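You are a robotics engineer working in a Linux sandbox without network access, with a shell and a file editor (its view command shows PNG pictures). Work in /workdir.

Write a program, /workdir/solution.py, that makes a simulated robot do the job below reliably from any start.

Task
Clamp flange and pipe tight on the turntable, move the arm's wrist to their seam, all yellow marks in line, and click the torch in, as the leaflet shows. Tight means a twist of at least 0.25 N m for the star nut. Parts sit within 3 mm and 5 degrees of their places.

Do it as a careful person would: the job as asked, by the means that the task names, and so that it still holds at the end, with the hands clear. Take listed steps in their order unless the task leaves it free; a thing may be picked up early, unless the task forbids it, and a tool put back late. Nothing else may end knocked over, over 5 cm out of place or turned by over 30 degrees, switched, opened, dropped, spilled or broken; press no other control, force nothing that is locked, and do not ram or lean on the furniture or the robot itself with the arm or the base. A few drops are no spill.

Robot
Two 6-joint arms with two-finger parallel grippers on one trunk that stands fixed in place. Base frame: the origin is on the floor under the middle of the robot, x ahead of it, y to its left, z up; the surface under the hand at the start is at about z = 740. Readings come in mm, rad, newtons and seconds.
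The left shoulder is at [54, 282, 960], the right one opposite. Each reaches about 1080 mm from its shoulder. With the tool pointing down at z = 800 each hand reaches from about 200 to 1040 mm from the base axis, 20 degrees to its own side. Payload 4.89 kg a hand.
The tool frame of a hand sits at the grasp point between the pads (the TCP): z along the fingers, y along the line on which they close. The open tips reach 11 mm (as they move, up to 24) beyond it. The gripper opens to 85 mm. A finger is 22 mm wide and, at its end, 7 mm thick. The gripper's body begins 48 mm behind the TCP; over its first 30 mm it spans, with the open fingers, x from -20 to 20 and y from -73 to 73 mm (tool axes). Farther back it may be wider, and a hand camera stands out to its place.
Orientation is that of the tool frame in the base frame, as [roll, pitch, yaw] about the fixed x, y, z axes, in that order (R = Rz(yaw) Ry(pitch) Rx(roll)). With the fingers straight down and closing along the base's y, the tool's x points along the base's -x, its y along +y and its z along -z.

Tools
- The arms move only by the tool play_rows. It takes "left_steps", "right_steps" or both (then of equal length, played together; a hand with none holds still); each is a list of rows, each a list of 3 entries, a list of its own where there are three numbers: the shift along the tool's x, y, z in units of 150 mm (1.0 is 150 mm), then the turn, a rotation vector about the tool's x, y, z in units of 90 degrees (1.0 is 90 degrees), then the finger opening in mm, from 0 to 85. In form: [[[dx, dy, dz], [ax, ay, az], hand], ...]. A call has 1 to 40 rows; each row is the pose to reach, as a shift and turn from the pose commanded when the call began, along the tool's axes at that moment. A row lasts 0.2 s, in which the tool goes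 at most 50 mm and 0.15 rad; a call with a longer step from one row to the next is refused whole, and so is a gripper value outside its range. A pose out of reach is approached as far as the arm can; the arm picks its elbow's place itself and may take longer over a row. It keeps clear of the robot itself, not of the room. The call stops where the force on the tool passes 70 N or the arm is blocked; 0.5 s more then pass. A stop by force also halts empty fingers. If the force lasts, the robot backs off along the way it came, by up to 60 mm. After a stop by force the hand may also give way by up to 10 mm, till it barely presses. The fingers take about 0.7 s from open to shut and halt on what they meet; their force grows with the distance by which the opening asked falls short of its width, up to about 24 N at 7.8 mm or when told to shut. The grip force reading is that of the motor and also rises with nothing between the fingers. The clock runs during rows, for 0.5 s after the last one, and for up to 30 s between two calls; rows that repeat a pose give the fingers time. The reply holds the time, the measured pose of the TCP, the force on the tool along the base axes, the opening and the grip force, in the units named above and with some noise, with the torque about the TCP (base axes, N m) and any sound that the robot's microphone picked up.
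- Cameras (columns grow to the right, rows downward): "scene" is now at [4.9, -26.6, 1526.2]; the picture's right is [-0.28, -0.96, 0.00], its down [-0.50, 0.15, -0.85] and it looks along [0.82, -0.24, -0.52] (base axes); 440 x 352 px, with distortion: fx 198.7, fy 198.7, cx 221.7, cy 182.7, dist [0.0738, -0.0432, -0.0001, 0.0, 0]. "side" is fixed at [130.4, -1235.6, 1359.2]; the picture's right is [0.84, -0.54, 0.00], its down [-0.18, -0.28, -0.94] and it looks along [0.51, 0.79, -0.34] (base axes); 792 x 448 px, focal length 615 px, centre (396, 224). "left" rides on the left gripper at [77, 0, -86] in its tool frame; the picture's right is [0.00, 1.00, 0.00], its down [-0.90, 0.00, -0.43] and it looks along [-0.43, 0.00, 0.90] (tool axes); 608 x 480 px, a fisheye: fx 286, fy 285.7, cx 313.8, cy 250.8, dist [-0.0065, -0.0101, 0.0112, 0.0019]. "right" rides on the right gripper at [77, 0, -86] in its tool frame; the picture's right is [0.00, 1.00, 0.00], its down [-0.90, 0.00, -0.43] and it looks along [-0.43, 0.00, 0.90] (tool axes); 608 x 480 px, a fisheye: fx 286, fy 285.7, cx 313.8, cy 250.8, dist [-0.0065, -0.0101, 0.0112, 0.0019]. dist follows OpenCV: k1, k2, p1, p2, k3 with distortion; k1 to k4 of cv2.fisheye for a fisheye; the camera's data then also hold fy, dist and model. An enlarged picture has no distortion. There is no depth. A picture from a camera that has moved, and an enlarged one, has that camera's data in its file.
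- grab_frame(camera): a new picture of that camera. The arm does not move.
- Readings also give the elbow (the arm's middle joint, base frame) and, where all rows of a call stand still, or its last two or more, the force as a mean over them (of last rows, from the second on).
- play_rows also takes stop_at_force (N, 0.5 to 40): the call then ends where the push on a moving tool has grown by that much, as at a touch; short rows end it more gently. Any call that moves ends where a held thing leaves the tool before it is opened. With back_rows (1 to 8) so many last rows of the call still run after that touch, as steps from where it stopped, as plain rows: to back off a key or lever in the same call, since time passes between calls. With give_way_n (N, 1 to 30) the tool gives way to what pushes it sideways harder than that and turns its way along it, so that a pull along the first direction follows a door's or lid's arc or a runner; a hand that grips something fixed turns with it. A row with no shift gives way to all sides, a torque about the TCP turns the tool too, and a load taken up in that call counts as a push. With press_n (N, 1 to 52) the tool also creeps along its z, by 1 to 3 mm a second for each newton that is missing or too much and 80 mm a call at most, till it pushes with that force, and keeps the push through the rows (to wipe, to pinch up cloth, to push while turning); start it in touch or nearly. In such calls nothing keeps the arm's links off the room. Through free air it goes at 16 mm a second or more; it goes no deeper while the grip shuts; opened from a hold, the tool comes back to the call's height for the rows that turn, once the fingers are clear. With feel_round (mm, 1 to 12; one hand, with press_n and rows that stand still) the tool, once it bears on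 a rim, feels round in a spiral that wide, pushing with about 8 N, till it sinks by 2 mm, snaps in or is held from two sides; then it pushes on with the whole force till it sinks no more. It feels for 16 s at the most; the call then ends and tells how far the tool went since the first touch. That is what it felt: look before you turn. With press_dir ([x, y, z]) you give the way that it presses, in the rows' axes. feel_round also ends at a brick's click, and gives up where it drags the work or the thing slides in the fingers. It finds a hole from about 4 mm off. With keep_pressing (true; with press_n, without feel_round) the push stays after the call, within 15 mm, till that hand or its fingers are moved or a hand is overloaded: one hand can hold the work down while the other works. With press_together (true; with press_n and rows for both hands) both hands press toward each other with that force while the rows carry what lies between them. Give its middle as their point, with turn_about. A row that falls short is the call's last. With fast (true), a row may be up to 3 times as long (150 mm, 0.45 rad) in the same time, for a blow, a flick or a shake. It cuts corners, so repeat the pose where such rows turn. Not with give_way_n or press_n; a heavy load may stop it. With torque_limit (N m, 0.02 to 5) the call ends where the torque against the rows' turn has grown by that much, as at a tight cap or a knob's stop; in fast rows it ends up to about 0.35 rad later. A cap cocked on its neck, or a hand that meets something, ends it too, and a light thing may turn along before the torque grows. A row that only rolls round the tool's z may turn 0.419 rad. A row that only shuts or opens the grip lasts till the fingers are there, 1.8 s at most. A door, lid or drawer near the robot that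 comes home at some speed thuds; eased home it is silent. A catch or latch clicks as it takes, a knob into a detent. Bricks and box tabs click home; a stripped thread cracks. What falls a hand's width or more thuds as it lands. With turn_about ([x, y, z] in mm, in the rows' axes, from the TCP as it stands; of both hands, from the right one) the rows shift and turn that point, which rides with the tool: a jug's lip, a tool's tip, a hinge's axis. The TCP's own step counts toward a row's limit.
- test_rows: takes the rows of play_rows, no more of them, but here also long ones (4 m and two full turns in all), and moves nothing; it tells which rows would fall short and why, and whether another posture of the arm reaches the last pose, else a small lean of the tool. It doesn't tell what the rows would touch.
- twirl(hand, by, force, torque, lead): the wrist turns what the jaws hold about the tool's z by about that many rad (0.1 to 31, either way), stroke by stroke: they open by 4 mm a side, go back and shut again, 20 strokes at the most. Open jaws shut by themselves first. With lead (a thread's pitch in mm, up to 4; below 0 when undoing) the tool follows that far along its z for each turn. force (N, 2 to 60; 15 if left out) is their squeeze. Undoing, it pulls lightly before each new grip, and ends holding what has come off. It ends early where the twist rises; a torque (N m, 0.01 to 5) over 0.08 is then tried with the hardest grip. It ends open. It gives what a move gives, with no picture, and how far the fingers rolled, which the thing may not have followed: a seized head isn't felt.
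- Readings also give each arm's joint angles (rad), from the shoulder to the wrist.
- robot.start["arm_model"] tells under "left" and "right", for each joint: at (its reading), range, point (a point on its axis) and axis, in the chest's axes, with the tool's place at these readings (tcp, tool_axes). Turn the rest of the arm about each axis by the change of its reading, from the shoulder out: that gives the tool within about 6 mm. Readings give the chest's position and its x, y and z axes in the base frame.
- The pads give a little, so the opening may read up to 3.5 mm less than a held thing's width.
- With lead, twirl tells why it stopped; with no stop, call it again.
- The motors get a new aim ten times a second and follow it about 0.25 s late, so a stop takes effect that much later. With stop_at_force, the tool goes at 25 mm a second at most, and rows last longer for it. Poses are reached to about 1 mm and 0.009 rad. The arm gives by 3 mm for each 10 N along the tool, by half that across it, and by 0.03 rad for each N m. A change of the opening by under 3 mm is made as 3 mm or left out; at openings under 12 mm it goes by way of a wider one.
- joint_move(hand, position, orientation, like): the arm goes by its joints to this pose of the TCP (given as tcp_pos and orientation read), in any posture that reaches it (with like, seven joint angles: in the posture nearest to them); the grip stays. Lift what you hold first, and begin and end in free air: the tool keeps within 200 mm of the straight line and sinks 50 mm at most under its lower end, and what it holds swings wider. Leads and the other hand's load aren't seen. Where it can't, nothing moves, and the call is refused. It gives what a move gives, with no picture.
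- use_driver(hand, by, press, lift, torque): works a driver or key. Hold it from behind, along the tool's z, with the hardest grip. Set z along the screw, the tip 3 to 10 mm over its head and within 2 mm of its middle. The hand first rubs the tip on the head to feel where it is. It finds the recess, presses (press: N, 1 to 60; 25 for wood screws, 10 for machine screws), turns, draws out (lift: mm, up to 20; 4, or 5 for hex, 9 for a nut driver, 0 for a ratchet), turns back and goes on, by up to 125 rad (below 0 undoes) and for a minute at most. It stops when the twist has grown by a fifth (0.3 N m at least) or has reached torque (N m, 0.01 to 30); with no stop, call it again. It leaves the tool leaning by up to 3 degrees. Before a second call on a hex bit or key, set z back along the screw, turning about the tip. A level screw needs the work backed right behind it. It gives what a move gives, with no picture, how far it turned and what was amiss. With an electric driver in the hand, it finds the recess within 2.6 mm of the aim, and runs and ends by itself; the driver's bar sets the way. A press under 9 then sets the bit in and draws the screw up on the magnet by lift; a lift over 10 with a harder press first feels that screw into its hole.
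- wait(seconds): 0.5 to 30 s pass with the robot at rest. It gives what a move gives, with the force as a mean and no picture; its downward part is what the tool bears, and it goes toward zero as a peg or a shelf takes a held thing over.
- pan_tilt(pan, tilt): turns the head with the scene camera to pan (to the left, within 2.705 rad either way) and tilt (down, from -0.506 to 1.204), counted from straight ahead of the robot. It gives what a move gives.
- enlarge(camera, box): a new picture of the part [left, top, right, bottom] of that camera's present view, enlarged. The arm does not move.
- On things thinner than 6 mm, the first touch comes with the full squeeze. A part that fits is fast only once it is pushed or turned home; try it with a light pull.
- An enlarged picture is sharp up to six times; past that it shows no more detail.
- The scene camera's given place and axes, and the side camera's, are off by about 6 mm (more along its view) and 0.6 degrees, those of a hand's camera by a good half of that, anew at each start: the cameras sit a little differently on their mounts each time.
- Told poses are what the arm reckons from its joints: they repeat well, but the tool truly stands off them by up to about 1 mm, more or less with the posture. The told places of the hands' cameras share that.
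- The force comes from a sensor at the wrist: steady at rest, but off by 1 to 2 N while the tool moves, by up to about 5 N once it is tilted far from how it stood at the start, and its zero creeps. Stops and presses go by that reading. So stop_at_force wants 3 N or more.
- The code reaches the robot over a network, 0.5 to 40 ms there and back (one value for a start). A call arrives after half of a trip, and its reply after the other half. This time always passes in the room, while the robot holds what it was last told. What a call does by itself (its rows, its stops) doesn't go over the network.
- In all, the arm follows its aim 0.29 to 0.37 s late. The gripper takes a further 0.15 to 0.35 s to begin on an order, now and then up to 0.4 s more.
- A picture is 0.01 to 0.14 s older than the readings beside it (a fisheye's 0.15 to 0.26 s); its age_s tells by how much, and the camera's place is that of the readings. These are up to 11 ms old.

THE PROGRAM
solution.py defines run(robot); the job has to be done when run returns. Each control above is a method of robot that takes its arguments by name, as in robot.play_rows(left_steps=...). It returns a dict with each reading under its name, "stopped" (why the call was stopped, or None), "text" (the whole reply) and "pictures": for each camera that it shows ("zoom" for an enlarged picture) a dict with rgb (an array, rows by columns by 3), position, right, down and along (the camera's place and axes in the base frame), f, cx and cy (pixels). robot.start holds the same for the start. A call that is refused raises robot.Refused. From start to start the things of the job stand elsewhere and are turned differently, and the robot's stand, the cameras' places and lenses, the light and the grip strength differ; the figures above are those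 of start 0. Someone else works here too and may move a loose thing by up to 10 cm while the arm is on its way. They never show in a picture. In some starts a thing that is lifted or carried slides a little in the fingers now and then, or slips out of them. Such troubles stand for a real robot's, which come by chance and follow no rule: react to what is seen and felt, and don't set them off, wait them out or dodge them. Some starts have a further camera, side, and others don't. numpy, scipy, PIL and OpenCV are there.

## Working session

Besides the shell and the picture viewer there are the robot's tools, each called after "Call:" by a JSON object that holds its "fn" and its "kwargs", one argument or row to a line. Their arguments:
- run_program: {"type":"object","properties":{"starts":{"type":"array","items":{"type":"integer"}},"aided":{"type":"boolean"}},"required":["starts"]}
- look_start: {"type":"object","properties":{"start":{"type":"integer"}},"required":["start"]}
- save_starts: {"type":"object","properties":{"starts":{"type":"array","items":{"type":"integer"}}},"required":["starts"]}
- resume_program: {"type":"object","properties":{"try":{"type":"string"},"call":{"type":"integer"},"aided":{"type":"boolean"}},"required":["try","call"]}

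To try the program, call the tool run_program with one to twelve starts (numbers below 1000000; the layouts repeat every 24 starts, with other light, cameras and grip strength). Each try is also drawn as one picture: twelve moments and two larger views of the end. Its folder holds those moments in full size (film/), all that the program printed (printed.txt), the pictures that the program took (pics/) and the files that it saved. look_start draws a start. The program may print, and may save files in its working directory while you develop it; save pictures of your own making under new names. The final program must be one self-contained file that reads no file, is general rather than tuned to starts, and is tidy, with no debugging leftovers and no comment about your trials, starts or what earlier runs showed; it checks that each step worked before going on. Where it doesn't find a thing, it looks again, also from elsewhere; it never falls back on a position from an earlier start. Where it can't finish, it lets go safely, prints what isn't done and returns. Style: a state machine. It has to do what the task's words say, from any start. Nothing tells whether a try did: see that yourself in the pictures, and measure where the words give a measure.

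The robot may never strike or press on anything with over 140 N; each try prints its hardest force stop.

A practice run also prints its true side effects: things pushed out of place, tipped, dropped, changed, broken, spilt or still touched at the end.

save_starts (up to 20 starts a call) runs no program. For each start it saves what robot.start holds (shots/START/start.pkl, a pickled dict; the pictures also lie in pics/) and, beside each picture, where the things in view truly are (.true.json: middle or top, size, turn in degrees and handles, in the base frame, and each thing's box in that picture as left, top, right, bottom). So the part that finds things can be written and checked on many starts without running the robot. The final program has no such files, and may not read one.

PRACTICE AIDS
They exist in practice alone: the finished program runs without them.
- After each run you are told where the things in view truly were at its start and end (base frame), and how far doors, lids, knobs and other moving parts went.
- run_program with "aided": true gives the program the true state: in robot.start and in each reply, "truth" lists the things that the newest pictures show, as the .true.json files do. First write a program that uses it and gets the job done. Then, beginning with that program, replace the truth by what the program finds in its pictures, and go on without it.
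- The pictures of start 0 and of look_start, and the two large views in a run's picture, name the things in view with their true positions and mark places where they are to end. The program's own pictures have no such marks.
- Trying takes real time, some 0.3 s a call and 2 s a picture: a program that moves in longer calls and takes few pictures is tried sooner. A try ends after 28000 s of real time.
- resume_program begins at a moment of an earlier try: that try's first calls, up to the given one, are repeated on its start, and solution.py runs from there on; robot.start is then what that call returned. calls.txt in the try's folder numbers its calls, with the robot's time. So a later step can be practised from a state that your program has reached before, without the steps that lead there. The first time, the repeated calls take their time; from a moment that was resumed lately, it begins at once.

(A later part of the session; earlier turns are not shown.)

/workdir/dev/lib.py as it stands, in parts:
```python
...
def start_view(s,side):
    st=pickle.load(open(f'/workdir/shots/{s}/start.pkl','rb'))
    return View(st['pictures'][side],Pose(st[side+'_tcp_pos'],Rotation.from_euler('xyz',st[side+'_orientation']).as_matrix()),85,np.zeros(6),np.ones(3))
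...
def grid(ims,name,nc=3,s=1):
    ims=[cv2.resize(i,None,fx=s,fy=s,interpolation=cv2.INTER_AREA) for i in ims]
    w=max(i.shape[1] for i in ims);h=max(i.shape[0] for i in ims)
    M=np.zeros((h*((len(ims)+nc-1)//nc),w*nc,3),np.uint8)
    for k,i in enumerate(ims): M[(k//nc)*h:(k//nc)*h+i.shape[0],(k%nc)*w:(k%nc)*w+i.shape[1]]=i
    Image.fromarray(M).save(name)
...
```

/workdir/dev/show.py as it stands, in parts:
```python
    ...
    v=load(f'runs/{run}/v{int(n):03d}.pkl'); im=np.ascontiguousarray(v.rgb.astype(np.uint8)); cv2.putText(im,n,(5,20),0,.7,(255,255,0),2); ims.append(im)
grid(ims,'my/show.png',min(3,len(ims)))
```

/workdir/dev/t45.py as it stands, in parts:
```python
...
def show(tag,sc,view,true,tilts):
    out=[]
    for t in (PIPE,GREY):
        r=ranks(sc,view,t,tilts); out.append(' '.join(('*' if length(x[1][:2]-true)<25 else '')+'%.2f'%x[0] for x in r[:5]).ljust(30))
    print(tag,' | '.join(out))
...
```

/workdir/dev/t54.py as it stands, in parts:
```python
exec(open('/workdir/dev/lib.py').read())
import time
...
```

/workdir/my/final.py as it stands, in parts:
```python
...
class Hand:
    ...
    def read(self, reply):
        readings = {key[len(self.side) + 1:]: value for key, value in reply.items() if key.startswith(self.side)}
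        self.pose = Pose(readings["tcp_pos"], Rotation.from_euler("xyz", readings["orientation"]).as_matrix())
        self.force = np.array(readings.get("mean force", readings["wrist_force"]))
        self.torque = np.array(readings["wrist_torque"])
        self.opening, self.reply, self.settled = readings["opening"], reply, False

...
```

```bash
cd /workdir && cat src/g_job.py
```

```text
# ---------------------------------------------------------------------------- the job

NUT_TORQUE = 0.4        # N m
THREAD_PITCH = 1.5
JOINT_SLACK = 1.5       # how far from its mark a joint may be seen to stand
MOST_ATTEMPTS = 24      # at any one step


class Job:
    """The state machine. Each state is a method that returns the next one, or None at the end."""

    def __init__(self, robot):
        self.robot = robot
        self.right, self.left = Hand(robot, "right"), Hand(robot, "left")
        self.scene = self.planner = None
        self.step = None            # the thing or joint that is being worked on
        self.grasp = self.place = None
        self.attempts, self.searches = collections.Counter(), collections.Counter()
        self.fastened = set()       # the nut once it is tight, the torch once it has clicked

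    def run(self):
        state = self.survey
        while state:
            note("==", state.__name__, self.step and self.step.name, state)
            try:
                state = state()
            except (Mishap, self.robot.Refused) as mishap:
                note("!! mishap", mishap)
                self.attempts[self.step] += 1
                if state == self.finish:
                    break
                state = self.recover if self.scene and self.attempts[self.step] <= MOST_ATTEMPTS else self.finish
        if undone := self.undone():
            print("Not done:", ", ".join(step.name for step in undone))

    def undone(self):
        """The leaflet's steps that are still to do, in their order."""
        steps = [*PARTS, WRIST, FOREARM, UPPER_ARM, TORCH]
        if not self.scene:
            return steps
        return [step for step in steps if not (abs(self.scene.rig.angles[step.index] - step.goal) < JOINT_SLACK
                                               if step in JOINTS else step in self.scene.fitted)]

    # helpers

    def park(self, hand):
        goal = hand.leaning(on_bench([500, -450 * hand.inward], 380), 0)
        if length(hand.aim.p - goal.p) > 20:
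            hand.travel(*(self.planner.route(hand, goal) if self.planner else [goal]))

    def go(self, hand, goal, grip=None):
        """Takes the hand to the goal by a free route, with the other hand out of the way."""
        self.park(self.left if hand is self.right else self.right)
        hand.grip = hand.grip if grip is None else grip
        hand.travel(*self.planner.route(hand, goal), step=30 if hand.load else 45)

    def lookout(self, x, y, height=390, lean=20):
        """A pose from which a hand's camera overlooks the bench ahead of that point of the rig."""
        return Pose(on_bench(self.scene.rig.base.at([x, y, 0]), height), turn(Y, -lean) @ DOWN)

    def overlook(self, hand, x, y):
        self.go(hand, self.lookout(x, y), grip=85)
        return hand.look()

    @staticmethod
    def shut_on(hand, width, name):
        hand.set_fingers(0)
        if abs(hand.opening - width) > 5:
            raise Mishap(f"the fingers didn't close on the {name}")

    def lift(self, hand):
        """Lifts the load off the bench, or draws it off the stud or out of the socket."""
        thing = hand.load.thing
        gap, axis = self.scene.gap(thing, hand.aim @ hand.load.pose), self.scene.seat(thing).z
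        if gap < way_out(thing) - 2:
            hand.travel(self.planner.withdrawn(hand.aim, hand.load, way_out(thing) - gap), step=10, stop_at_force=20)
        elif hand.aim.p[2] < BENCH + HOVER + 20:
            hand.travel(hand.aim.shifted(HOVER * Z), step=20)

    def line_up(self, mate):
        """Holds the load on the axis of its seat. Gives the tool's seated pose and how far short to stop."""
        hand, load = self.right, self.right.load
        seat, out = self.scene.seat(load.thing), way_out(load.thing)
        for _ in range(4):
            if not (delivery := self.planner.delivery(load)):
                raise Mishap(f"the {load.thing.name} can't be fitted in this grip")
            self.go(hand, self.planner.withdrawn(delivery[0], load, out))
            before = load.pose
            view = hand.look_at((hand.pose @ before).at(load.thing.middle - 6 * Z), load.thing.radius + 18)
            offset = self.scene.measure_load(view, load, mate)
            if length(load.pose.p - before.p) < 4 and angle_between(load.pose.z, before.z) < 5:
                break
        held = hand.pose @ load.pose
        seated = hand.pose.turned(swing(held.z, seat.z), held.p).shifted(seat.p + offset - held.p)
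        hand.travel(*(self.planner.withdrawn(seated, load, out + k) for k in (4, -6)), step=10)
        return seated, delivery[1]

    def look_at_arm(self):
        """Reads the joints from where the hand is, or else from a better place. True if they stand as believed."""
        hand, rig = self.right, self.scene.rig
        middle = (rig.socket.p + rig.fore.at(200 * Z)) / 2

        def as_believed(angles):
            return angles is not None and np.abs(angles - rig.angles).max() < JOINT_SLACK

        if length(hand.aim.p - middle) < 220 and as_believed(self.scene.read_joints(hand.look_at(middle, 110))):
            return True
        x, y, _ = rig.base.local(rig.socket.p)
        lookouts = [self.lookout(x - back, y + aside, height=300, lean=25)
                    for aside in (-100, -180, 60) for back in (110, 40)]
        knob = rig.knobs[WRIST.index].at(WRIST_KNOB.cloud())
        lookouts.sort(key=lambda pose: hidden(knob, pose.at(CAMERA.p), self.scene.visible()).mean() > 0.6)
        for lookout in (pose for pose in lookouts if hand.reaches(pose)):
            self.go(hand, lookout, grip=85)
            if (angles := self.scene.read_joints(hand.look_at(middle, 130))) is not None:
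                self.scene.rig = Rig(rig.base, angles)
                return as_believed(angles)
        raise Mishap("the teaching arm isn't to be seen")

    def sight_in(self, hand, overview, rig_doubt):
        """Calibrates the hand's camera by the overview and three views of the turntable. Gives the rig as seen."""
        rig, views = self.scene.rig, [overview]
        ways = [hand.leaning(rig.stud.at(270 * Z), lean).z for lean in (20, 30, 40, 50)]
        for roll in (-60, 0, 60):
            poses = [hand.rolled(rig.stud.at(110 * Z) - 170 * z, z, roll) for z in ways]
            if pose := next((pose for pose in poses if hand.reaches(pose)), None):
                self.go(hand, pose)
                views += [hand.look(), hand.look_at(rig.stud.at(100 * Z), 85)]
        rig = calibrate(hand, views[:1] + views[1::2], rig, rig_doubt)
        rig = calibrate(hand, views, rig, rig_doubt / 3)
        note("calibrated", hand.side, hand.mount.round(2).tolist(), rig.base.p.round(2).tolist(), rig.base.x.round(4).tolist())
        return rig

    # states: finding things

    def survey(self):
        """Finds the rig and the torch stand, and how the hands' cameras sit on their mounts."""
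        right, left = self.right, self.left
        self.park(left)
        for y in (-420, -150, -620, 50):
            right.travel(right.leaning(on_bench([650, y], 400), 20), grip=85)
            view = right.look()
            right.white = view.white = wood_colour(view)
            if rig := find_rig(view):
                break
        else:
            return self.finish
        self.scene = Scene(rig)
        self.planner = Planner(self.scene, right, left)
        self.scene.search(right, view, STAND)
        self.scene.rig = self.sight_in(right, view, rig_doubt=8)
        self.look_at_arm()
        view = self.overlook(left, -280, 480)
        left.white = wood_colour(view)
        self.sight_in(left, view, rig_doubt=2)
        return self.take_stock

    def take_stock(self):
        """Finds the torch stand, the leaflet and the things that lie about."""
        scene, unseen = self.scene, []
        for hand, y, things in ((self.right, -120, [STAND, TORCH]), (self.right, 240, PARTS), (self.left, 480, [])):
            view = self.overlook(hand, -280, y)
            if y > 0 and not scene.leaflet:
                scene.find_leaflet(view)
            unseen = [thing for thing in unseen + things if not scene.search(hand, view, thing)]
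            if y > 0 and scene.leaflet and not unseen:
                break
        return self.next_step

    def next_step(self):
        if not (undone := self.undone()):
            return self.finish
        step = self.step = undone[0]
        self.attempts[step] += 1
        if self.attempts[step] > MOST_ATTEMPTS:
            return self.finish
        if step in JOINTS:
            return self.turn_joint
        if step not in self.scene.loose:
            return self.find
        gap = self.scene.gap(step, self.scene.loose[step])
        if step is NUT and gap < 15:
            return self.regrip_nut
        if step is TORCH and gap < 4:
            return self.check_seat if TORCH in self.fastened else self.click_in
        return self.approach

    def find(self):
        """Looks for the thing from one place after another, and at last at its seat."""
        thing, right, left = self.step, self.right, self.left
        lookouts = [(right, -280, 240), (left, -280, 480), (right, -280, -120), (right, -170, 60), (right, -170, -260)]
        if thing is TORCH:
            lookouts = [lookouts[k] for k in (2, 4, 3, 0, 1)]
        first = self.searches[thing] % len(lookouts)
        self.searches[thing] += 1
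        for hand, x, y in lookouts[first:] + lookouts[:first]:
            view = self.overlook(hand, x, y)
            self.scene.review(hand, view)
            if self.scene.search(hand, view, thing, thorough=True):
                return self.approach
        self.attempts[thing] += 4
        return self.check_seat

    # states: taking things

    def approach(self):
        """Brings a hand over the thing and makes sure that it still lies there."""
        thing, looked = self.step, None
        for looks in range(5):
            self.grasp, self.place = self.planner.final_grasp(thing, self.scene.loose[thing]), None
            if not self.grasp:
                self.grasp, self.place = self.planner.transfer(thing)
            hand, hover = self.grasp.hand, self.grasp.pose.shifted(HOVER * Z)
            if looked is hand and length(hover.p - hand.aim.p) < 12 and angle_of(hover.R.T @ hand.aim.R) < 16:
                hand.travel(hover, grip=self.grasp.opening)
                return self.pick
            self.go(hand, hover, grip=self.grasp.opening)
            if looked is hand and looks > 2:
                return self.pick
            expected, looked = self.scene.loose.pop(thing), hand
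            if self.scene.gap(thing, expected) < np.inf:
                found = self.scene.find_at_seat(hand.look_at(expected.at(thing.middle), thing.radius + 22), thing)
            else:
                found = self.scene.inspect(hand, thing, expected) or self.scene.search(hand, hand.look(), thing)
            if not found:
                break
        return self.next_step

    def pick(self):
        grasp, thing = self.grasp, self.step
        hand = grasp.hand
        self.scene.loose.pop(thing)
        hand.move(grasp.pose, step=10, stop_at_force=6)
        if length(hand.pose.p - grasp.pose.p) > 4:
            raise Mishap(f"the fingers met something on their way to the {thing.name}")
        grasp.load.pose = hand.pose.inverse() @ grasp.pose @ grasp.load.pose
        self.shut_on(hand, grasp.load.width, thing.name)
        hand.load = grasp.load
        self.lift(hand)
        return self.set_down if self.place else self.insert if thing is TORCH else self.thread

    def set_down(self):
        """Sets the thing down where the right hand can take it anew."""
        hand = self.grasp.hand
        load = hand.load
        self.go(hand, self.place.shifted(HOVER * Z))
        hand.travel(self.place.shifted(22 * Z), step=20)
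        hand.move(self.place.shifted(-4 * Z), step=4, stop_at_force=4)
        self.scene.loose[load.thing] = (self.place @ load.pose).shifted((hand.pose.p - self.place.p) * [1, 1, 0])
        hand.set_fingers(min(load.width + 18, 85))
        hand.travel(self.place.shifted(HOVER * Z), step=25)
        return self.next_step

    # states: the turntable

    def thread(self):
        """Slides the part down the stud onto its seat."""
        hand, part, load = self.right, self.step, self.right.load
        mate = placed([TURNTABLE], self.scene.rig.stud) + self.scene.stack()
        for attempt in range(4):
            seated, short = self.line_up(mate)
            rest = STUD_TOP - 4.5 - part.seat if part is NUT else short
            bottom = self.planner.withdrawn(seated, load, short or rest - 3)
            hand.move(bottom, step=5, stop_at_force=9)
            if attempt and hand.pose.p[2] - seated.p[2] > rest + 3:
                hand.move(hand.aim, rest=2, press_n=10, feel_round=3, press_dir=(hand.aim.R.T @ -Z).tolist())
                hand.move(bottom.shifted((hand.aim.p - bottom.p) * [1, 1, 0]), step=5, stop_at_force=9)
            note("thread: above seat", round(hand.pose.p[2] - seated.p[2], 1), "short", short, "side", (hand.pose.p - seated.p)[:2])
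            if hand.pose.p[2] - seated.p[2] < rest + 3:
                if part is NUT:
                    return self.tighten
                hand.set_fingers(min(part.width + 16, 85))
                hand.travel(seated.shifted(way_out(part) * Z), step=25)
                return self.check_seat
            self.lift(hand)
        raise Mishap(f"the {part.name} doesn't go onto the stud")

    def regrip_nut(self):
        """Brings the open fingers round the nut that sits on the stud."""
        hand, nut = self.right, self.scene.loose[NUT]
        tool = hand.rolled(gripping(nut, *NUT.grips[0], NUT.width).p, -Z)
        self.go(hand, hand.eased(tool.shifted(40 * Z), nut.p), grip=62)
        if hand.move(hand.eased(tool, nut.p), step=10, stop_at_force=6):
            raise Mishap("the fingers met something on their way to the star nut")
        return self.tighten

    def tighten(self):
        hand = self.right
        hand.load = None
        for _ in range(4):
            hand.read(self.robot.twirl(hand=hand.side, by=25, force=20, torque=NUT_TORQUE, lead=THREAD_PITCH))
            note(hand.reply["text"])
            hand.aim, hand.grip = hand.pose, round(hand.opening)
            if stop := hand.reply["stopped"]:
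                if "twist" in stop:
                    self.fastened.add(NUT)
                hand.set_fingers(60)
                break
        hand.travel(hand.eased(hand.aim.shifted(45 * Z), hand.aim.p), step=25)
        return self.check_seat

    def check_seat(self):
        """Sees whether the thing is home."""
        hand, thing = self.right, self.step
        seat = self.scene.seat(thing)
        lookout = hand.leaning(on_bench(seat.p, 265 if thing is TORCH else 215), 20)
        if length(hand.aim.p - lookout.p) > 70 or hand.opening < 40:
            self.go(hand, lookout, grip=85)
        if self.scene.find_at_seat(hand.look_at(seat.at(thing.middle), thing.radius + 30), thing):
            home = self.scene.gap(thing, self.scene.loose[thing]) < (4 if thing is TORCH else 2.5)
            if home and (thing in self.fastened or thing not in (NUT, TORCH)):
                del self.scene.loose[thing]
                self.scene.fitted.append(thing)
        if thing is TORCH:
            self.look_at_arm()
        return self.next_step

    # states: the teaching arm

    def turn_joint(self):
        """Turns the joint by its knob until it clicks in at its mark."""
        hand, joint = self.right, self.step
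        tool, start = self.planner.knob_path(joint), self.scene.rig.angles[joint.index]
        way = np.sign(joint.goal - start)
        hover = tool(start).shifted(-HOVER * tool(start).z)
        self.go(hand, hover, grip=joint.width + 22)
        if not self.look_at_arm():
            return self.next_step
        self.go(hand, hover, grip=joint.width + 22)
        if hand.move(tool(start), step=10, stop_at_force=8):
            raise Mishap(f"the fingers met something on their way to the {joint.name}'s knob")
        self.shut_on(hand, joint.width, "knob")
        if len(angles := np.arange(start, joint.goal - 5 * way, 3 * way)) > 1:
            hand.follow([tool(angle) for angle in angles[1:]], stop_at_force=30)
        for beyond in np.arange(4) + joint.lag:
            hand.move(tool(joint.goal + way * beyond), step=3, rest=1, stop_at_force=30)
            if hand.heard("click"):
                break
        self.scene.rig = self.scene.rig.bent(joint, joint.goal)
        hand.move(tool(joint.goal), step=3)
        hand.set_fingers(joint.width + 22)
        hand.travel(tool(joint.goal).shifted(-HOVER * hand.aim.z), step=25)
        self.look_at_arm()
        return self.next_step

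    def insert(self):
        """Slides the torch into the socket as far as it goes freely."""
        hand, load, socket = self.right, self.right.load, self.scene.rig.socket
        for _ in range(3):
            seated, _ = self.line_up(placed([SOCKET], socket))
            hand.move(seated, step=5, stop_at_force=7)
            note("insert: gap", self.scene.gap(TORCH, hand.pose @ load.pose))
            if self.scene.gap(TORCH, hand.pose @ load.pose) < 5:
                hand.set_fingers(load.width + 16)
                self.scene.loose[TORCH] = self.scene.seat(TORCH)
                hand.travel(hand.aim.shifted(-HOVER * hand.aim.z), step=25)
                return self.check_seat
            self.lift(hand)
        raise Mishap("the torch doesn't go into the socket")

    def click_in(self):
        """Pushes on the torch's collar until it snaps home."""
        hand, tool = self.right, self.planner.press_pose()
        self.go(hand, tool.shifted(30 * Z), grip=0)
        hand.move(tool.shifted(-4 * Z), step=3, stop_at_force=4)
        for force in range(24, 41, 4):
            hand.move(hand.aim, rest=4, press_n=force)
            if hand.heard("snap"):
                self.fastened.add(TORCH)
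                break
        hand.move(hand.aim.shifted(50 * Z), step=10)
        return self.check_seat

    # states: trouble, and the end

    def recover(self):
        """Frees the hands after a mishap."""
        for hand in (self.right, self.left):
            if load := hand.load:
                self.lift(hand)
                places = (self.planner.placement(hand, load, tilt, hand.aim.p) for tilt in load.thing.rests)
                self.place = next(filter(None, places), None)
                return self.set_down if self.place else self.finish
            if hand.aim.p[2] < BENCH + 300:
                hand.set_fingers(max(hand.grip, min(hand.opening + 20, 85)))
                hand.move(hand.aim.shifted(-40 * hand.aim.z), step=15, stop_at_force=15)
        if not self.step:
            return self.survey
        if self.step in JOINTS:
            self.look_at_arm()
            return self.next_step
        pose = self.scene.loose.get(self.step)
        if pose and self.scene.gap(self.step, pose) == np.inf:
            del self.scene.loose[self.step]
        return self.check_seat if length(self.right.aim.p - self.scene.seat(self.step).p) < 200 else self.next_step

    def finish(self):
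        """Lowers whatever is still held until it stands on something, and takes the hands clear."""
        for hand in (self.right, self.left):
            if load := hand.load:
                hand.move(hand.aim.shifted((BENCH - hand.aim.p[2]) * Z), step=5, stop_at_force=5)
                hand.set_fingers(min(load.width + 18, 85))
                hand.travel(hand.aim.shifted(HOVER * Z), step=25)
            self.park(hand)


def run(robot):
    Job(robot).run()
```

Call:
{"fn": "save_starts", "kwargs": {
  "starts": [1000,1001,1002,1003,1004,1005,1006,1007,1008,1009,1010,1011,1012,1013,1014,1015,1016,1017,1018,1019]
}}

```text
shots/1000: start.pkl, pics/000_scene.true.json, pics/000_right.true.json, pics/000_left.true.json, pics/000_side.true.json
shots/1001: start.pkl, pics/000_scene.true.json, pics/000_right.true.json, pics/000_left.true.json, pics/000_side.true.json
shots/1002: start.pkl, pics/000_scene.true.json, pics/000_right.true.json, pics/000_left.true.json, pics/000_side.true.json
shots/1003: start.pkl, pics/000_scene.true.json, pics/000_right.true.json, pics/000_left.true.json, pics/000_side.true.json
shots/1004: start.pkl, pics/000_scene.true.json, pics/000_right.true.json, pics/000_left.true.json, pics/000_side.true.json
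shots/1005: start.pkl, pics/000_scene.true.json, pics/000_right.true.json, pics/000_left.true.json, pics/000_side.true.json
shots/1006: start.pkl, pics/000_scene.true.json, pics/000_right.true.json, pics/000_left.true.json, pics/000_side.true.json
shots/1007: start.pkl, pics/000_scene.true.json, pics/000_right.true.json, pics/000_left.true.json, pics/000_side.true.json
shots/1008: start.pkl, pics/000_scene.true.json, pics/000_right.true.json, pics/000_left.true.json, pics/000_side.true.json
shots/1009: start.pkl, pics/000_scene.true.json, pics/000_right.true.json, pics/000_left.true.json, pics/000_side.true.json
shots/1010: start.pkl, pics/000_scene.true.json, pics/000_right.true.json, pics/000_left.true.json, pics/000_side.true.json
shots/1011: start.pkl, pics/000_scene.true.json, pics/000_right.true.json, pics/000_left.true.json, pics/000_side.true.json
shots/1012: start.pkl, pics/000_scene.true.json, pics/000_right.true.json, pics/000_left.true.json, pics/000_side.true.json
shots/1013: start.pkl, pics/000_scene.true.json, pics/000_right.true.json, pics/000_left.true.json, pics/000_side.true.json
shots/1014: start.pkl, pics/000_scene.true.json, pics/000_right.true.json, pics/000_left.true.json, pics/000_side.true.json
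shots/1015: start.pkl, pics/000_scene.true.json, pics/000_right.true.json, pics/000_left.true.json, pics/000_side.true.json
shots/1016: start.pkl, pics/000_scene.true.json, pics/000_right.true.json, pics/000_left.true.json, pics/000_side.true.json
shots/1017: start.pkl, pics/000_scene.true.json, pics/000_right.true.json, pics/000_left.true.json, pics/000_side.true.json
shots/1018: start.pkl, pics/000_scene.true.json, pics/000_right.true.json, pics/000_left.true.json, pics/000_side.true.json
shots/1019: start.pkl, pics/000_scene.true.json, pics/000_right.true.json, pics/000_left.true.json, pics/000_side.true.json
```

```bash
cd /workdir && cat src/b_models.py
```

```text
# ---------------------------------------------------------------------------- the hand

CAMERA = Pose([76.7, 0, -86], np.array([[0, 1, 0], [-0.9026, 0, -0.4305], [-0.4305, 0, 0.9026]]).T)
HOUSING = [Block(None, (-28, 28), (-50, 50), (-100, -80)),
           Block(None, (66, 102), (-14, 14), (-128, -88)),
           Block(None, (-57, -25), (-20, 20), (-128, -83)),
           Lathe(None, [(-300, 60), (-190, 60), (-190, 42), (-100, 42)])]


def tip_reach(opening):
    """How far the finger tips stand beyond the TCP."""
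    return np.interp(opening, [0, 15, 27, 40, 58, 70, 85], [24.4, 24.7, 24, 22.7, 19.7, 16.5, 11.2])


@functools.lru_cache(maxsize=None)
def fingers(opening):
    tip, half = tip_reach(opening), opening / 2
    shapes = [Block(None, (-21, 21), (-63 - opening / 8, 63 + opening / 8), (-90, -47))]
    for side in (1, -1):
        shapes += [Block(None, (-11, 11), (side * half, side * (half + 8)), (tip - 18, tip)),
                   Block(None, (-11, 11), (side * half, side * (half + 13)), (tip - 38, tip - 18)),
                   Block(None, (-20, 20), (side * (half + 1), side * min(half + 34, 73)), (-48, tip - 38))]
    return shapes


@functools.lru_cache(maxsize=None)
def hand_cloud(opening):
    return cloud(placed(fingers(opening) + HOUSING))


# ---------------------------------------------------------------------------- the loose things

@dataclass(frozen=True, eq=False)
class Thing:
    """A loose thing. Its z axis points up when it is in place; the torch's points to its tail."""
    name: str
    shapes: list
    colour: str             # what gives it away on the bench
    cue: float              # where along its axis that colour is
    width: float            # across the place where it is gripped to be fitted
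    waists: tuple           # where along its axis it can be gripped when it lies, and how wide it is there
    rests: tuple            # the tilts at which it can come to rest, the wanted one first
    grips: tuple = ()       # the grips in which it is fitted: the fingers' slant and place along its axis
    seat: float = 0.0       # its height on the turntable
    guide: float = 0.0      # the height of the top of what it slides onto
    bearings: tuple = (0,)  # the turns about its axis that look different
    leans: tuple = tuple(range(7, 90, 10))      # the tilts at which it may lean on something

    def body(self, pose):
        return placed(self.shapes, pose)

    def points(self):
        return cloud(placed(self.shapes))

    def middle(self):
        return (self.points.min(0) + self.points.max(0)) / 2

    def radius(self):
        return length(self.points - self.middle).max()

    def resting(self, point, tilt, yaw=0.0, bearing=0.0):
        """Its pose when it rests at that tilt with its cue over the point."""
        R = turn(Z, yaw) @ turn(Y, tilt) @ turn(Z, bearing)
        return Pose(point - self.cue * R[:, 2] * [1, 1, 0] - Z * (self.points @ R[2]).min(), R)


STUD_TOP = 160.5
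MANDREL = Thing("mandrel", [Lathe("copper", [(0, 23.4), (0.5, 23.9), (7.5, 23.9), (8, 23.4), (8, 13.3), (34, 13.3),
                                            (36, 11.3)], [5.25])],
                "copper", cue=14, width=26.7, waists=((29, 26.7), (34, 26.7), (4, 47.8)), rests=(0, 112, 180),
                grips=((25, 29), (12, 39), (0, 39)), seat=67, guide=STUD_TOP, leans=range(7, 180, 10))
FLANGE = Thing("flange", [Lathe("steel", [(0, 28.4), (0.5, 28.9), (11.5, 28.9), (12, 28.4)], [13.6])],
               "steel", cue=6, width=58, waists=((14, 58),), rests=(0, 90),
               grips=((25, 16), (32, 16), (12, 16), (0, 16)), seat=75, guide=103)
PIPE = Thing("pipe", [Lathe("iron", [(0, 16.8), (50, 16.8)], [13.6])],
             "iron", cue=25, width=33.7, waists=((25, 33.7),), rests=(0, 90),
             grips=((12, 34), (25, 34), (0, 34)), seat=87, guide=103, leans=(7, 17, 73, 83))
WASHER = Thing("washer", [Lathe("brass", [(0, 19.45), (0.5, 19.95), (9.5, 19.95), (10, 19.45)], [5.25])],
               "brass", cue=5, width=40, waists=((14, 40),), rests=(0, 90),
               grips=((12, 16), (0, 16), (25, 16)), seat=137, guide=STUD_TOP)
NUT = Thing("star nut", [Lathe("red", [(14, 20.1), (15, 21.1), (27.7, 21.1), (29, 19.5), (30, 14)], lobes=3.5),
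                         Lathe("red", [(0, 10.9), (14, 10.9)], [6.5])],
            "red", cue=18, width=39.5, waists=((22, 39.5), (15, 39.5)), rests=(0, 60, 90, 180),
            grips=((0, 21),), seat=147, guide=STUD_TOP, bearings=(0, 10, 20, 30, 40, 50), leans=range(7, 180, 10))
TORCH = Thing("torch", [Lathe("copper", [(-115, 0.6), (-100, 2.5), (-100, 6.1), (-86, 8.95), (-56, 8.95)]),
                        Lathe("steel", [(-56, 7.05), (-40, 7.05), (-40, 8), (-34, 11), (0, 11), (0, 15.95),
                                        (7.1, 15.95)]),
                        Lathe("iron", [(7.1, 13.45), (62, 13.45), (70, 10.2)]), Lathe("brass", [(70, 6.8), (76, 6.8)])],
              "copper", cue=-76, width=26.9, waists=((28, 26.9), (50, 26.9), (-22, 22), (-68, 17.9)), rests=(90,),
              guide=60, grips=tuple((slant, along) for along in (28, 42, 55) for slant in (90, 75, 105, 60, 120)),
              leans=range(65, 120, 10))
PARTS = [MANDREL, FLANGE, PIPE, WASHER, NUT]
REVERSIBLE = [FLANGE, PIPE, WASHER]

STAND = Thing("torch stand", [Lathe("iron", [(4, 18), (122, 18)], [12.8]), Block(None, (-12, 12), (-52, 52), (0, 7)),
                              Block("plate", (-30, 30), (-30, 30), (0, 4), outlined=True)],
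              "iron", cue=0, width=36, waists=(), rests=(0,), leans=range(0))
LEAFLET = [Block("paper", (0, 298), (-210, 210), (-3, 0), outlined=True)]


# ---------------------------------------------------------------------------- the rig

STUD = Pose([-100, 210, 0])
PLATE = Block("plate", (-170, 45), (-50, 285), (0, 8), outlined=True)
COLUMN = Lathe(None, [(8, 34), (21, 34), (21, 18), (180.5, 18), (180.5, 35.5), (187.3, 35.5)])
DRIVE = [Block("green", (-50, 50), (-50, 50), (8, 54)), Block(None, (50, 125), (-21, 21), (8, 52))]
TURNTABLE = Lathe(None, [(58.5, 44.8), (67, 44.8), (67, 4.85), (STUD_TOP - 1, 4.85), (STUD_TOP, 4)])
HUB = Lathe("teal", [(188, 22), (215, 22)])
UPPER_LINK = Block("teal", (0, 120), (-14, 14), (191, 213))
ELBOW = [Lathe("teal", [(148, 20.5), (180.5, 20.5)]), Lathe(None, [(180.5, 35.5), (187.3, 35.5)]),
         Block("teal", (0, 60), (-11, 11), (150, 172))]
WRIST_DIAL = [Lathe(None, [(-40.5, 18), (-32, 18)]), Lathe("teal", [(-32, 18), (-22, 18)])]
SOCKET = Lathe("teal", [(-15, 18), (15, 18)], [12.6])
HANDLE_STEM = Lathe(None, [(18, 3.5), (36, 3.5)])
UPPER_KNOB = Lathe("red", [(215, 8), (224, 11), (249.3, 11), (252.3, 8)])
FORE_KNOB = Lathe("red", [(172, 8), (181, 11), (207, 11), (210, 8)])
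WRIST_KNOB = Lathe("red", [(36, 6.5), (37.5, 8), (68.5, 8), (70, 6.5)])
COLLAR_TOP = np.array([-8.0, 27.9])     # of the torch in the socket: ahead of and above the wrist's axis
BENCH_TOP = Block(None, (-345, 390), (-480, 780), (-40, 0))
FLOORS = [BENCH_TOP, PLATE, *STAND.shapes[1:]]
BENCH_BACK = [Block(None, (240, 390), (-480, 780), (0, 120)), Block(None, (370, 400), (-480, 780), (0, 500))]


@dataclass(frozen=True, eq=False)
class Joint:
    name: str
    index: int
    goal: float             # where its yellow marks are in line
    detents: range
    knob: Lathe
    width: float
    grip: float             # how far along the knob's axis it is gripped
    lag: float              # how far it stays behind the hand that turns it


DETENT_PULL = 2.0           # from how far a detent draws its joint in
WRIST = Joint("wrist", 2, 45, range(0, 61, 15), WRIST_KNOB, width=16, grip=54, lag=2)
FOREARM = Joint("forearm", 1, 90, range(15, 121, 15), FORE_KNOB, width=22, grip=202, lag=3)
UPPER_ARM = Joint("upper arm", 0, 0, range(-15, 106, 15), UPPER_KNOB, width=22, grip=240, lag=0.3)
JOINTS = [UPPER_ARM, FOREARM, WRIST]


class Rig:
    """The turntable and the teaching arm, with the origin on the bench under the column."""

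    def __init__(self, base, angles):
        self.base, self.angles = base, np.array(angles, float)
        self.stud = base @ STUD
        self.upper = base @ Pose(R=turn(Z, 90 + angles[0]))
        self.fore = self.upper @ Pose([120, 0, 0], turn(Z, angles[1]))
        self.socket = self.fore @ Pose([100, 0, 161], turn(X, -angles[2]))
        self.knobs = [self.upper @ Pose([120, 0, 0]), self.fore @ Pose([48.2, 0, 0]),
                      self.socket @ Pose(R=turn(X, -90))]
        self.hinges = [(base.p, base.z), (self.fore.p, base.z), (self.socket.p, -self.socket.x)]

    def changed(self, shift=np.zeros(3), yaw=0.0, bends=np.zeros(3)):
        return Rig(Pose(self.base.p + shift, turn(Z, yaw) @ self.base.R), self.angles + bends)

    def bent(self, joint, angle):
        return self.changed(bends=np.eye(3)[joint.index] * (angle - self.angles[joint.index]))

    def fixed(self):
        return placed([PLATE, COLUMN], self.base) + placed([TURNTABLE, *DRIVE], self.stud)

    def arm(self):
        return (placed([HUB, UPPER_LINK], self.upper) + placed([HUB, *ELBOW], self.fore)
                + placed(WRIST_DIAL, self.socket @ Pose(R=turn(Y, 90)))
                + [(SOCKET, self.socket), (HANDLE_STEM, self.knobs[2])]
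                + [(joint.knob, pose) for joint, pose in zip(JOINTS, self.knobs)])

    def body(self):
        return self.fixed() + self.arm()
```

Call:
{"fn": "save_starts", "kwargs": {
  "starts": [1020,1021,1022,1023,1024,1025,1026,1027,1028,1029,1030,1031,1032,1033,1034,1035,1036,1037,1038,1039]
}}

```text
shots/1020: start.pkl, pics/000_scene.true.json, pics/000_right.true.json, pics/000_left.true.json, pics/000_side.true.json
shots/1021: start.pkl, pics/000_scene.true.json, pics/000_right.true.json, pics/000_left.true.json, pics/000_side.true.json
shots/1022: start.pkl, pics/000_scene.true.json, pics/000_right.true.json, pics/000_left.true.json, pics/000_side.true.json
shots/1023: start.pkl, pics/000_scene.true.json, pics/000_right.true.json, pics/000_left.true.json, pics/000_side.true.json
shots/1024: start.pkl, pics/000_scene.true.json, pics/000_right.true.json, pics/000_left.true.json, pics/000_side.true.json
shots/1025: start.pkl, pics/000_scene.true.json, pics/000_right.true.json, pics/000_left.true.json, pics/000_side.true.json
shots/1026: start.pkl, pics/000_scene.true.json, pics/000_right.true.json, pics/000_left.true.json, pics/000_side.true.json
shots/1027: start.pkl, pics/000_scene.true.json, pics/000_right.true.json, pics/000_left.true.json, pics/000_side.true.json
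shots/1028: start.pkl, pics/000_scene.true.json, pics/000_right.true.json, pics/000_left.true.json, pics/000_side.true.json
shots/1029: start.pkl, pics/000_scene.true.json, pics/000_right.true.json, pics/000_left.true.json, pics/000_side.true.json
shots/1030: start.pkl, pics/000_scene.true.json, pics/000_right.true.json, pics/000_left.true.json, pics/000_side.true.json
shots/1031: start.pkl, pics/000_scene.true.json, pics/000_right.true.json, pics/000_left.true.json, pics/000_side.true.json
shots/1032: start.pkl, pics/000_scene.true.json, pics/000_right.true.json, pics/000_left.true.json, pics/000_side.true.json
shots/1033: start.pkl, pics/000_scene.true.json, pics/000_right.true.json, pics/000_left.true.json, pics/000_side.true.json
shots/1034: start.pkl, pics/000_scene.true.json, pics/000_right.true.json, pics/000_left.true.json, pics/000_side.true.json
shots/1035: start.pkl, pics/000_scene.true.json, pics/000_right.true.json, pics/000_left.true.json, pics/000_side.true.json
shots/1036: start.pkl, pics/000_scene.true.json, pics/000_right.true.json, pics/000_left.true.json, pics/000_side.true.json
shots/1037: start.pkl, pics/000_scene.true.json, pics/000_right.true.json, pics/000_left.true.json, pics/000_side.true.json
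shots/1038: start.pkl, pics/000_scene.true.json, pics/000_right.true.json, pics/000_left.true.json, pics/000_side.true.json
shots/1039: start.pkl, pics/000_scene.true.json, pics/000_right.true.json, pics/000_left.true.json, pics/000_side.true.json
```

Call:
{"fn": "save_starts", "kwargs": {
  "starts": [1040,1041,1042,1043,1044,1045,1046,1047,1048,1049,1050,1051,1052,1053,1054,1055,1056,1057,1058,1059]
}}

```text
shots/1040: start.pkl, pics/000_scene.true.json, pics/000_right.true.json, pics/000_left.true.json, pics/000_side.true.json
shots/1041: start.pkl, pics/000_scene.true.json, pics/000_right.true.json, pics/000_left.true.json, pics/000_side.true.json
shots/1042: start.pkl, pics/000_scene.true.json, pics/000_right.true.json, pics/000_left.true.json, pics/000_side.true.json
shots/1043: start.pkl, pics/000_scene.true.json, pics/000_right.true.json, pics/000_left.true.json, pics/000_side.true.json
shots/1044: start.pkl, pics/000_scene.true.json, pics/000_right.true.json, pics/000_left.true.json, pics/000_side.true.json
shots/1045: start.pkl, pics/000_scene.true.json, pics/000_right.true.json, pics/000_left.true.json, pics/000_side.true.json
shots/1046: start.pkl, pics/000_scene.true.json, pics/000_right.true.json, pics/000_left.true.json, pics/000_side.true.json
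shots/1047: start.pkl, pics/000_scene.true.json, pics/000_right.true.json, pics/000_left.true.json, pics/000_side.true.json
shots/1048: start.pkl, pics/000_scene.true.json, pics/000_right.true.json, pics/000_left.true.json, pics/000_side.true.json
shots/1049: start.pkl, pics/000_scene.true.json, pics/000_right.true.json, pics/000_left.true.json, pics/000_side.true.json
shots/1050: start.pkl, pics/000_scene.true.json, pics/000_right.true.json, pics/000_left.true.json, pics/000_side.true.json
shots/1051: start.pkl, pics/000_scene.true.json, pics/000_right.true.json, pics/000_left.true.json, pics/000_side.true.json
shots/1052: start.pkl, pics/000_scene.true.json, pics/000_right.true.json, pics/000_left.true.json, pics/000_side.true.json
shots/1053: start.pkl, pics/000_scene.true.json, pics/000_right.true.json, pics/000_left.true.json, pics/000_side.true.json
shots/1054: start.pkl, pics/000_scene.true.json, pics/000_right.true.json, pics/000_left.true.json, pics/000_side.true.json
shots/1055: start.pkl, pics/000_scene.true.json, pics/000_right.true.json, pics/000_left.true.json, pics/000_side.true.json
shots/1056: start.pkl, pics/000_scene.true.json, pics/000_right.true.json, pics/000_left.true.json, pics/000_side.true.json
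shots/1057: start.pkl, pics/000_scene.true.json, pics/000_right.true.json, pics/000_left.true.json, pics/000_side.true.json
shots/1058: start.pkl, pics/000_scene.true.json, pics/000_right.true.json, pics/000_left.true.json, pics/000_side.true.json
shots/1059: start.pkl, pics/000_scene.true.json, pics/000_right.true.json, pics/000_left.true.json, pics/000_side.true.json
```

Call:
{"fn": "save_starts", "kwargs": {
  "starts": [1060,1061,1062,1063,1064,1065,1066,1067,1068,1069,1070,1071,1072,1073,1074,1075,1076,1077,1078,1079]
}}

```text
shots/1060: start.pkl, pics/000_scene.true.json, pics/000_right.true.json, pics/000_left.true.json, pics/000_side.true.json
shots/1061: start.pkl, pics/000_scene.true.json, pics/000_right.true.json, pics/000_left.true.json, pics/000_side.true.json
shots/1062: start.pkl, pics/000_scene.true.json, pics/000_right.true.json, pics/000_left.true.json, pics/000_side.true.json
shots/1063: start.pkl, pics/000_scene.true.json, pics/000_right.true.json, pics/000_left.true.json, pics/000_side.true.json
shots/1064: start.pkl, pics/000_scene.true.json, pics/000_right.true.json, pics/000_left.true.json, pics/000_side.true.json
shots/1065: start.pkl, pics/000_scene.true.json, pics/000_right.true.json, pics/000_left.true.json, pics/000_side.true.json
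shots/1066: start.pkl, pics/000_scene.true.json, pics/000_right.true.json, pics/000_left.true.json, pics/000_side.true.json
shots/1067: start.pkl, pics/000_scene.true.json, pics/000_right.true.json, pics/000_left.true.json, pics/000_side.true.json
shots/1068: start.pkl, pics/000_scene.true.json, pics/000_right.true.json, pics/000_left.true.json, pics/000_side.true.json
shots/1069: start.pkl, pics/000_scene.true.json, pics/000_right.true.json, pics/000_left.true.json, pics/000_side.true.json
shots/1070: start.pkl, pics/000_scene.true.json, pics/000_right.true.json, pics/000_left.true.json, pics/000_side.true.json
shots/1071: start.pkl, pics/000_scene.true.json, pics/000_right.true.json, pics/000_left.true.json, pics/000_side.true.json
shots/1072: start.pkl, pics/000_scene.true.json, pics/000_right.true.json, pics/000_left.true.json, pics/000_side.true.json
shots/1073: start.pkl, pics/000_scene.true.json, pics/000_right.true.json, pics/000_left.true.json, pics/000_side.true.json
shots/1074: start.pkl, pics/000_scene.true.json, pics/000_right.true.json, pics/000_left.true.json, pics/000_side.true.json
shots/1075: start.pkl, pics/000_scene.true.json, pics/000_right.true.json, pics/000_left.true.json, pics/000_side.true.json
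shots/1076: start.pkl, pics/000_scene.true.json, pics/000_right.true.json, pics/000_left.true.json, pics/000_side.true.json
shots/1077: start.pkl, pics/000_scene.true.json, pics/000_right.true.json, pics/000_left.true.json, pics/000_side.true.json
shots/1078: start.pkl, pics/000_scene.true.json, pics/000_right.true.json, pics/000_left.true.json, pics/000_side.true.json
shots/1079: start.pkl, pics/000_scene.true.json, pics/000_right.true.json, pics/000_left.true.json, pics/000_side.true.json
```

```bash
cd /workdir && python - <<'E'
exec(open('/workdir/dev/lib.py').read())
ims=[]
for s in range(1000,1080):
    v=start_view(s,'right'); im=np.ascontiguousarray(v.rgb.astype(np.uint8)); cv2.putText(im,str(s),(5,40),0,1.4,(255,255,0),3); ims.append(im)
grid(ims,'my/show.png',10,0.3)
E
```

```text
(no output)
```

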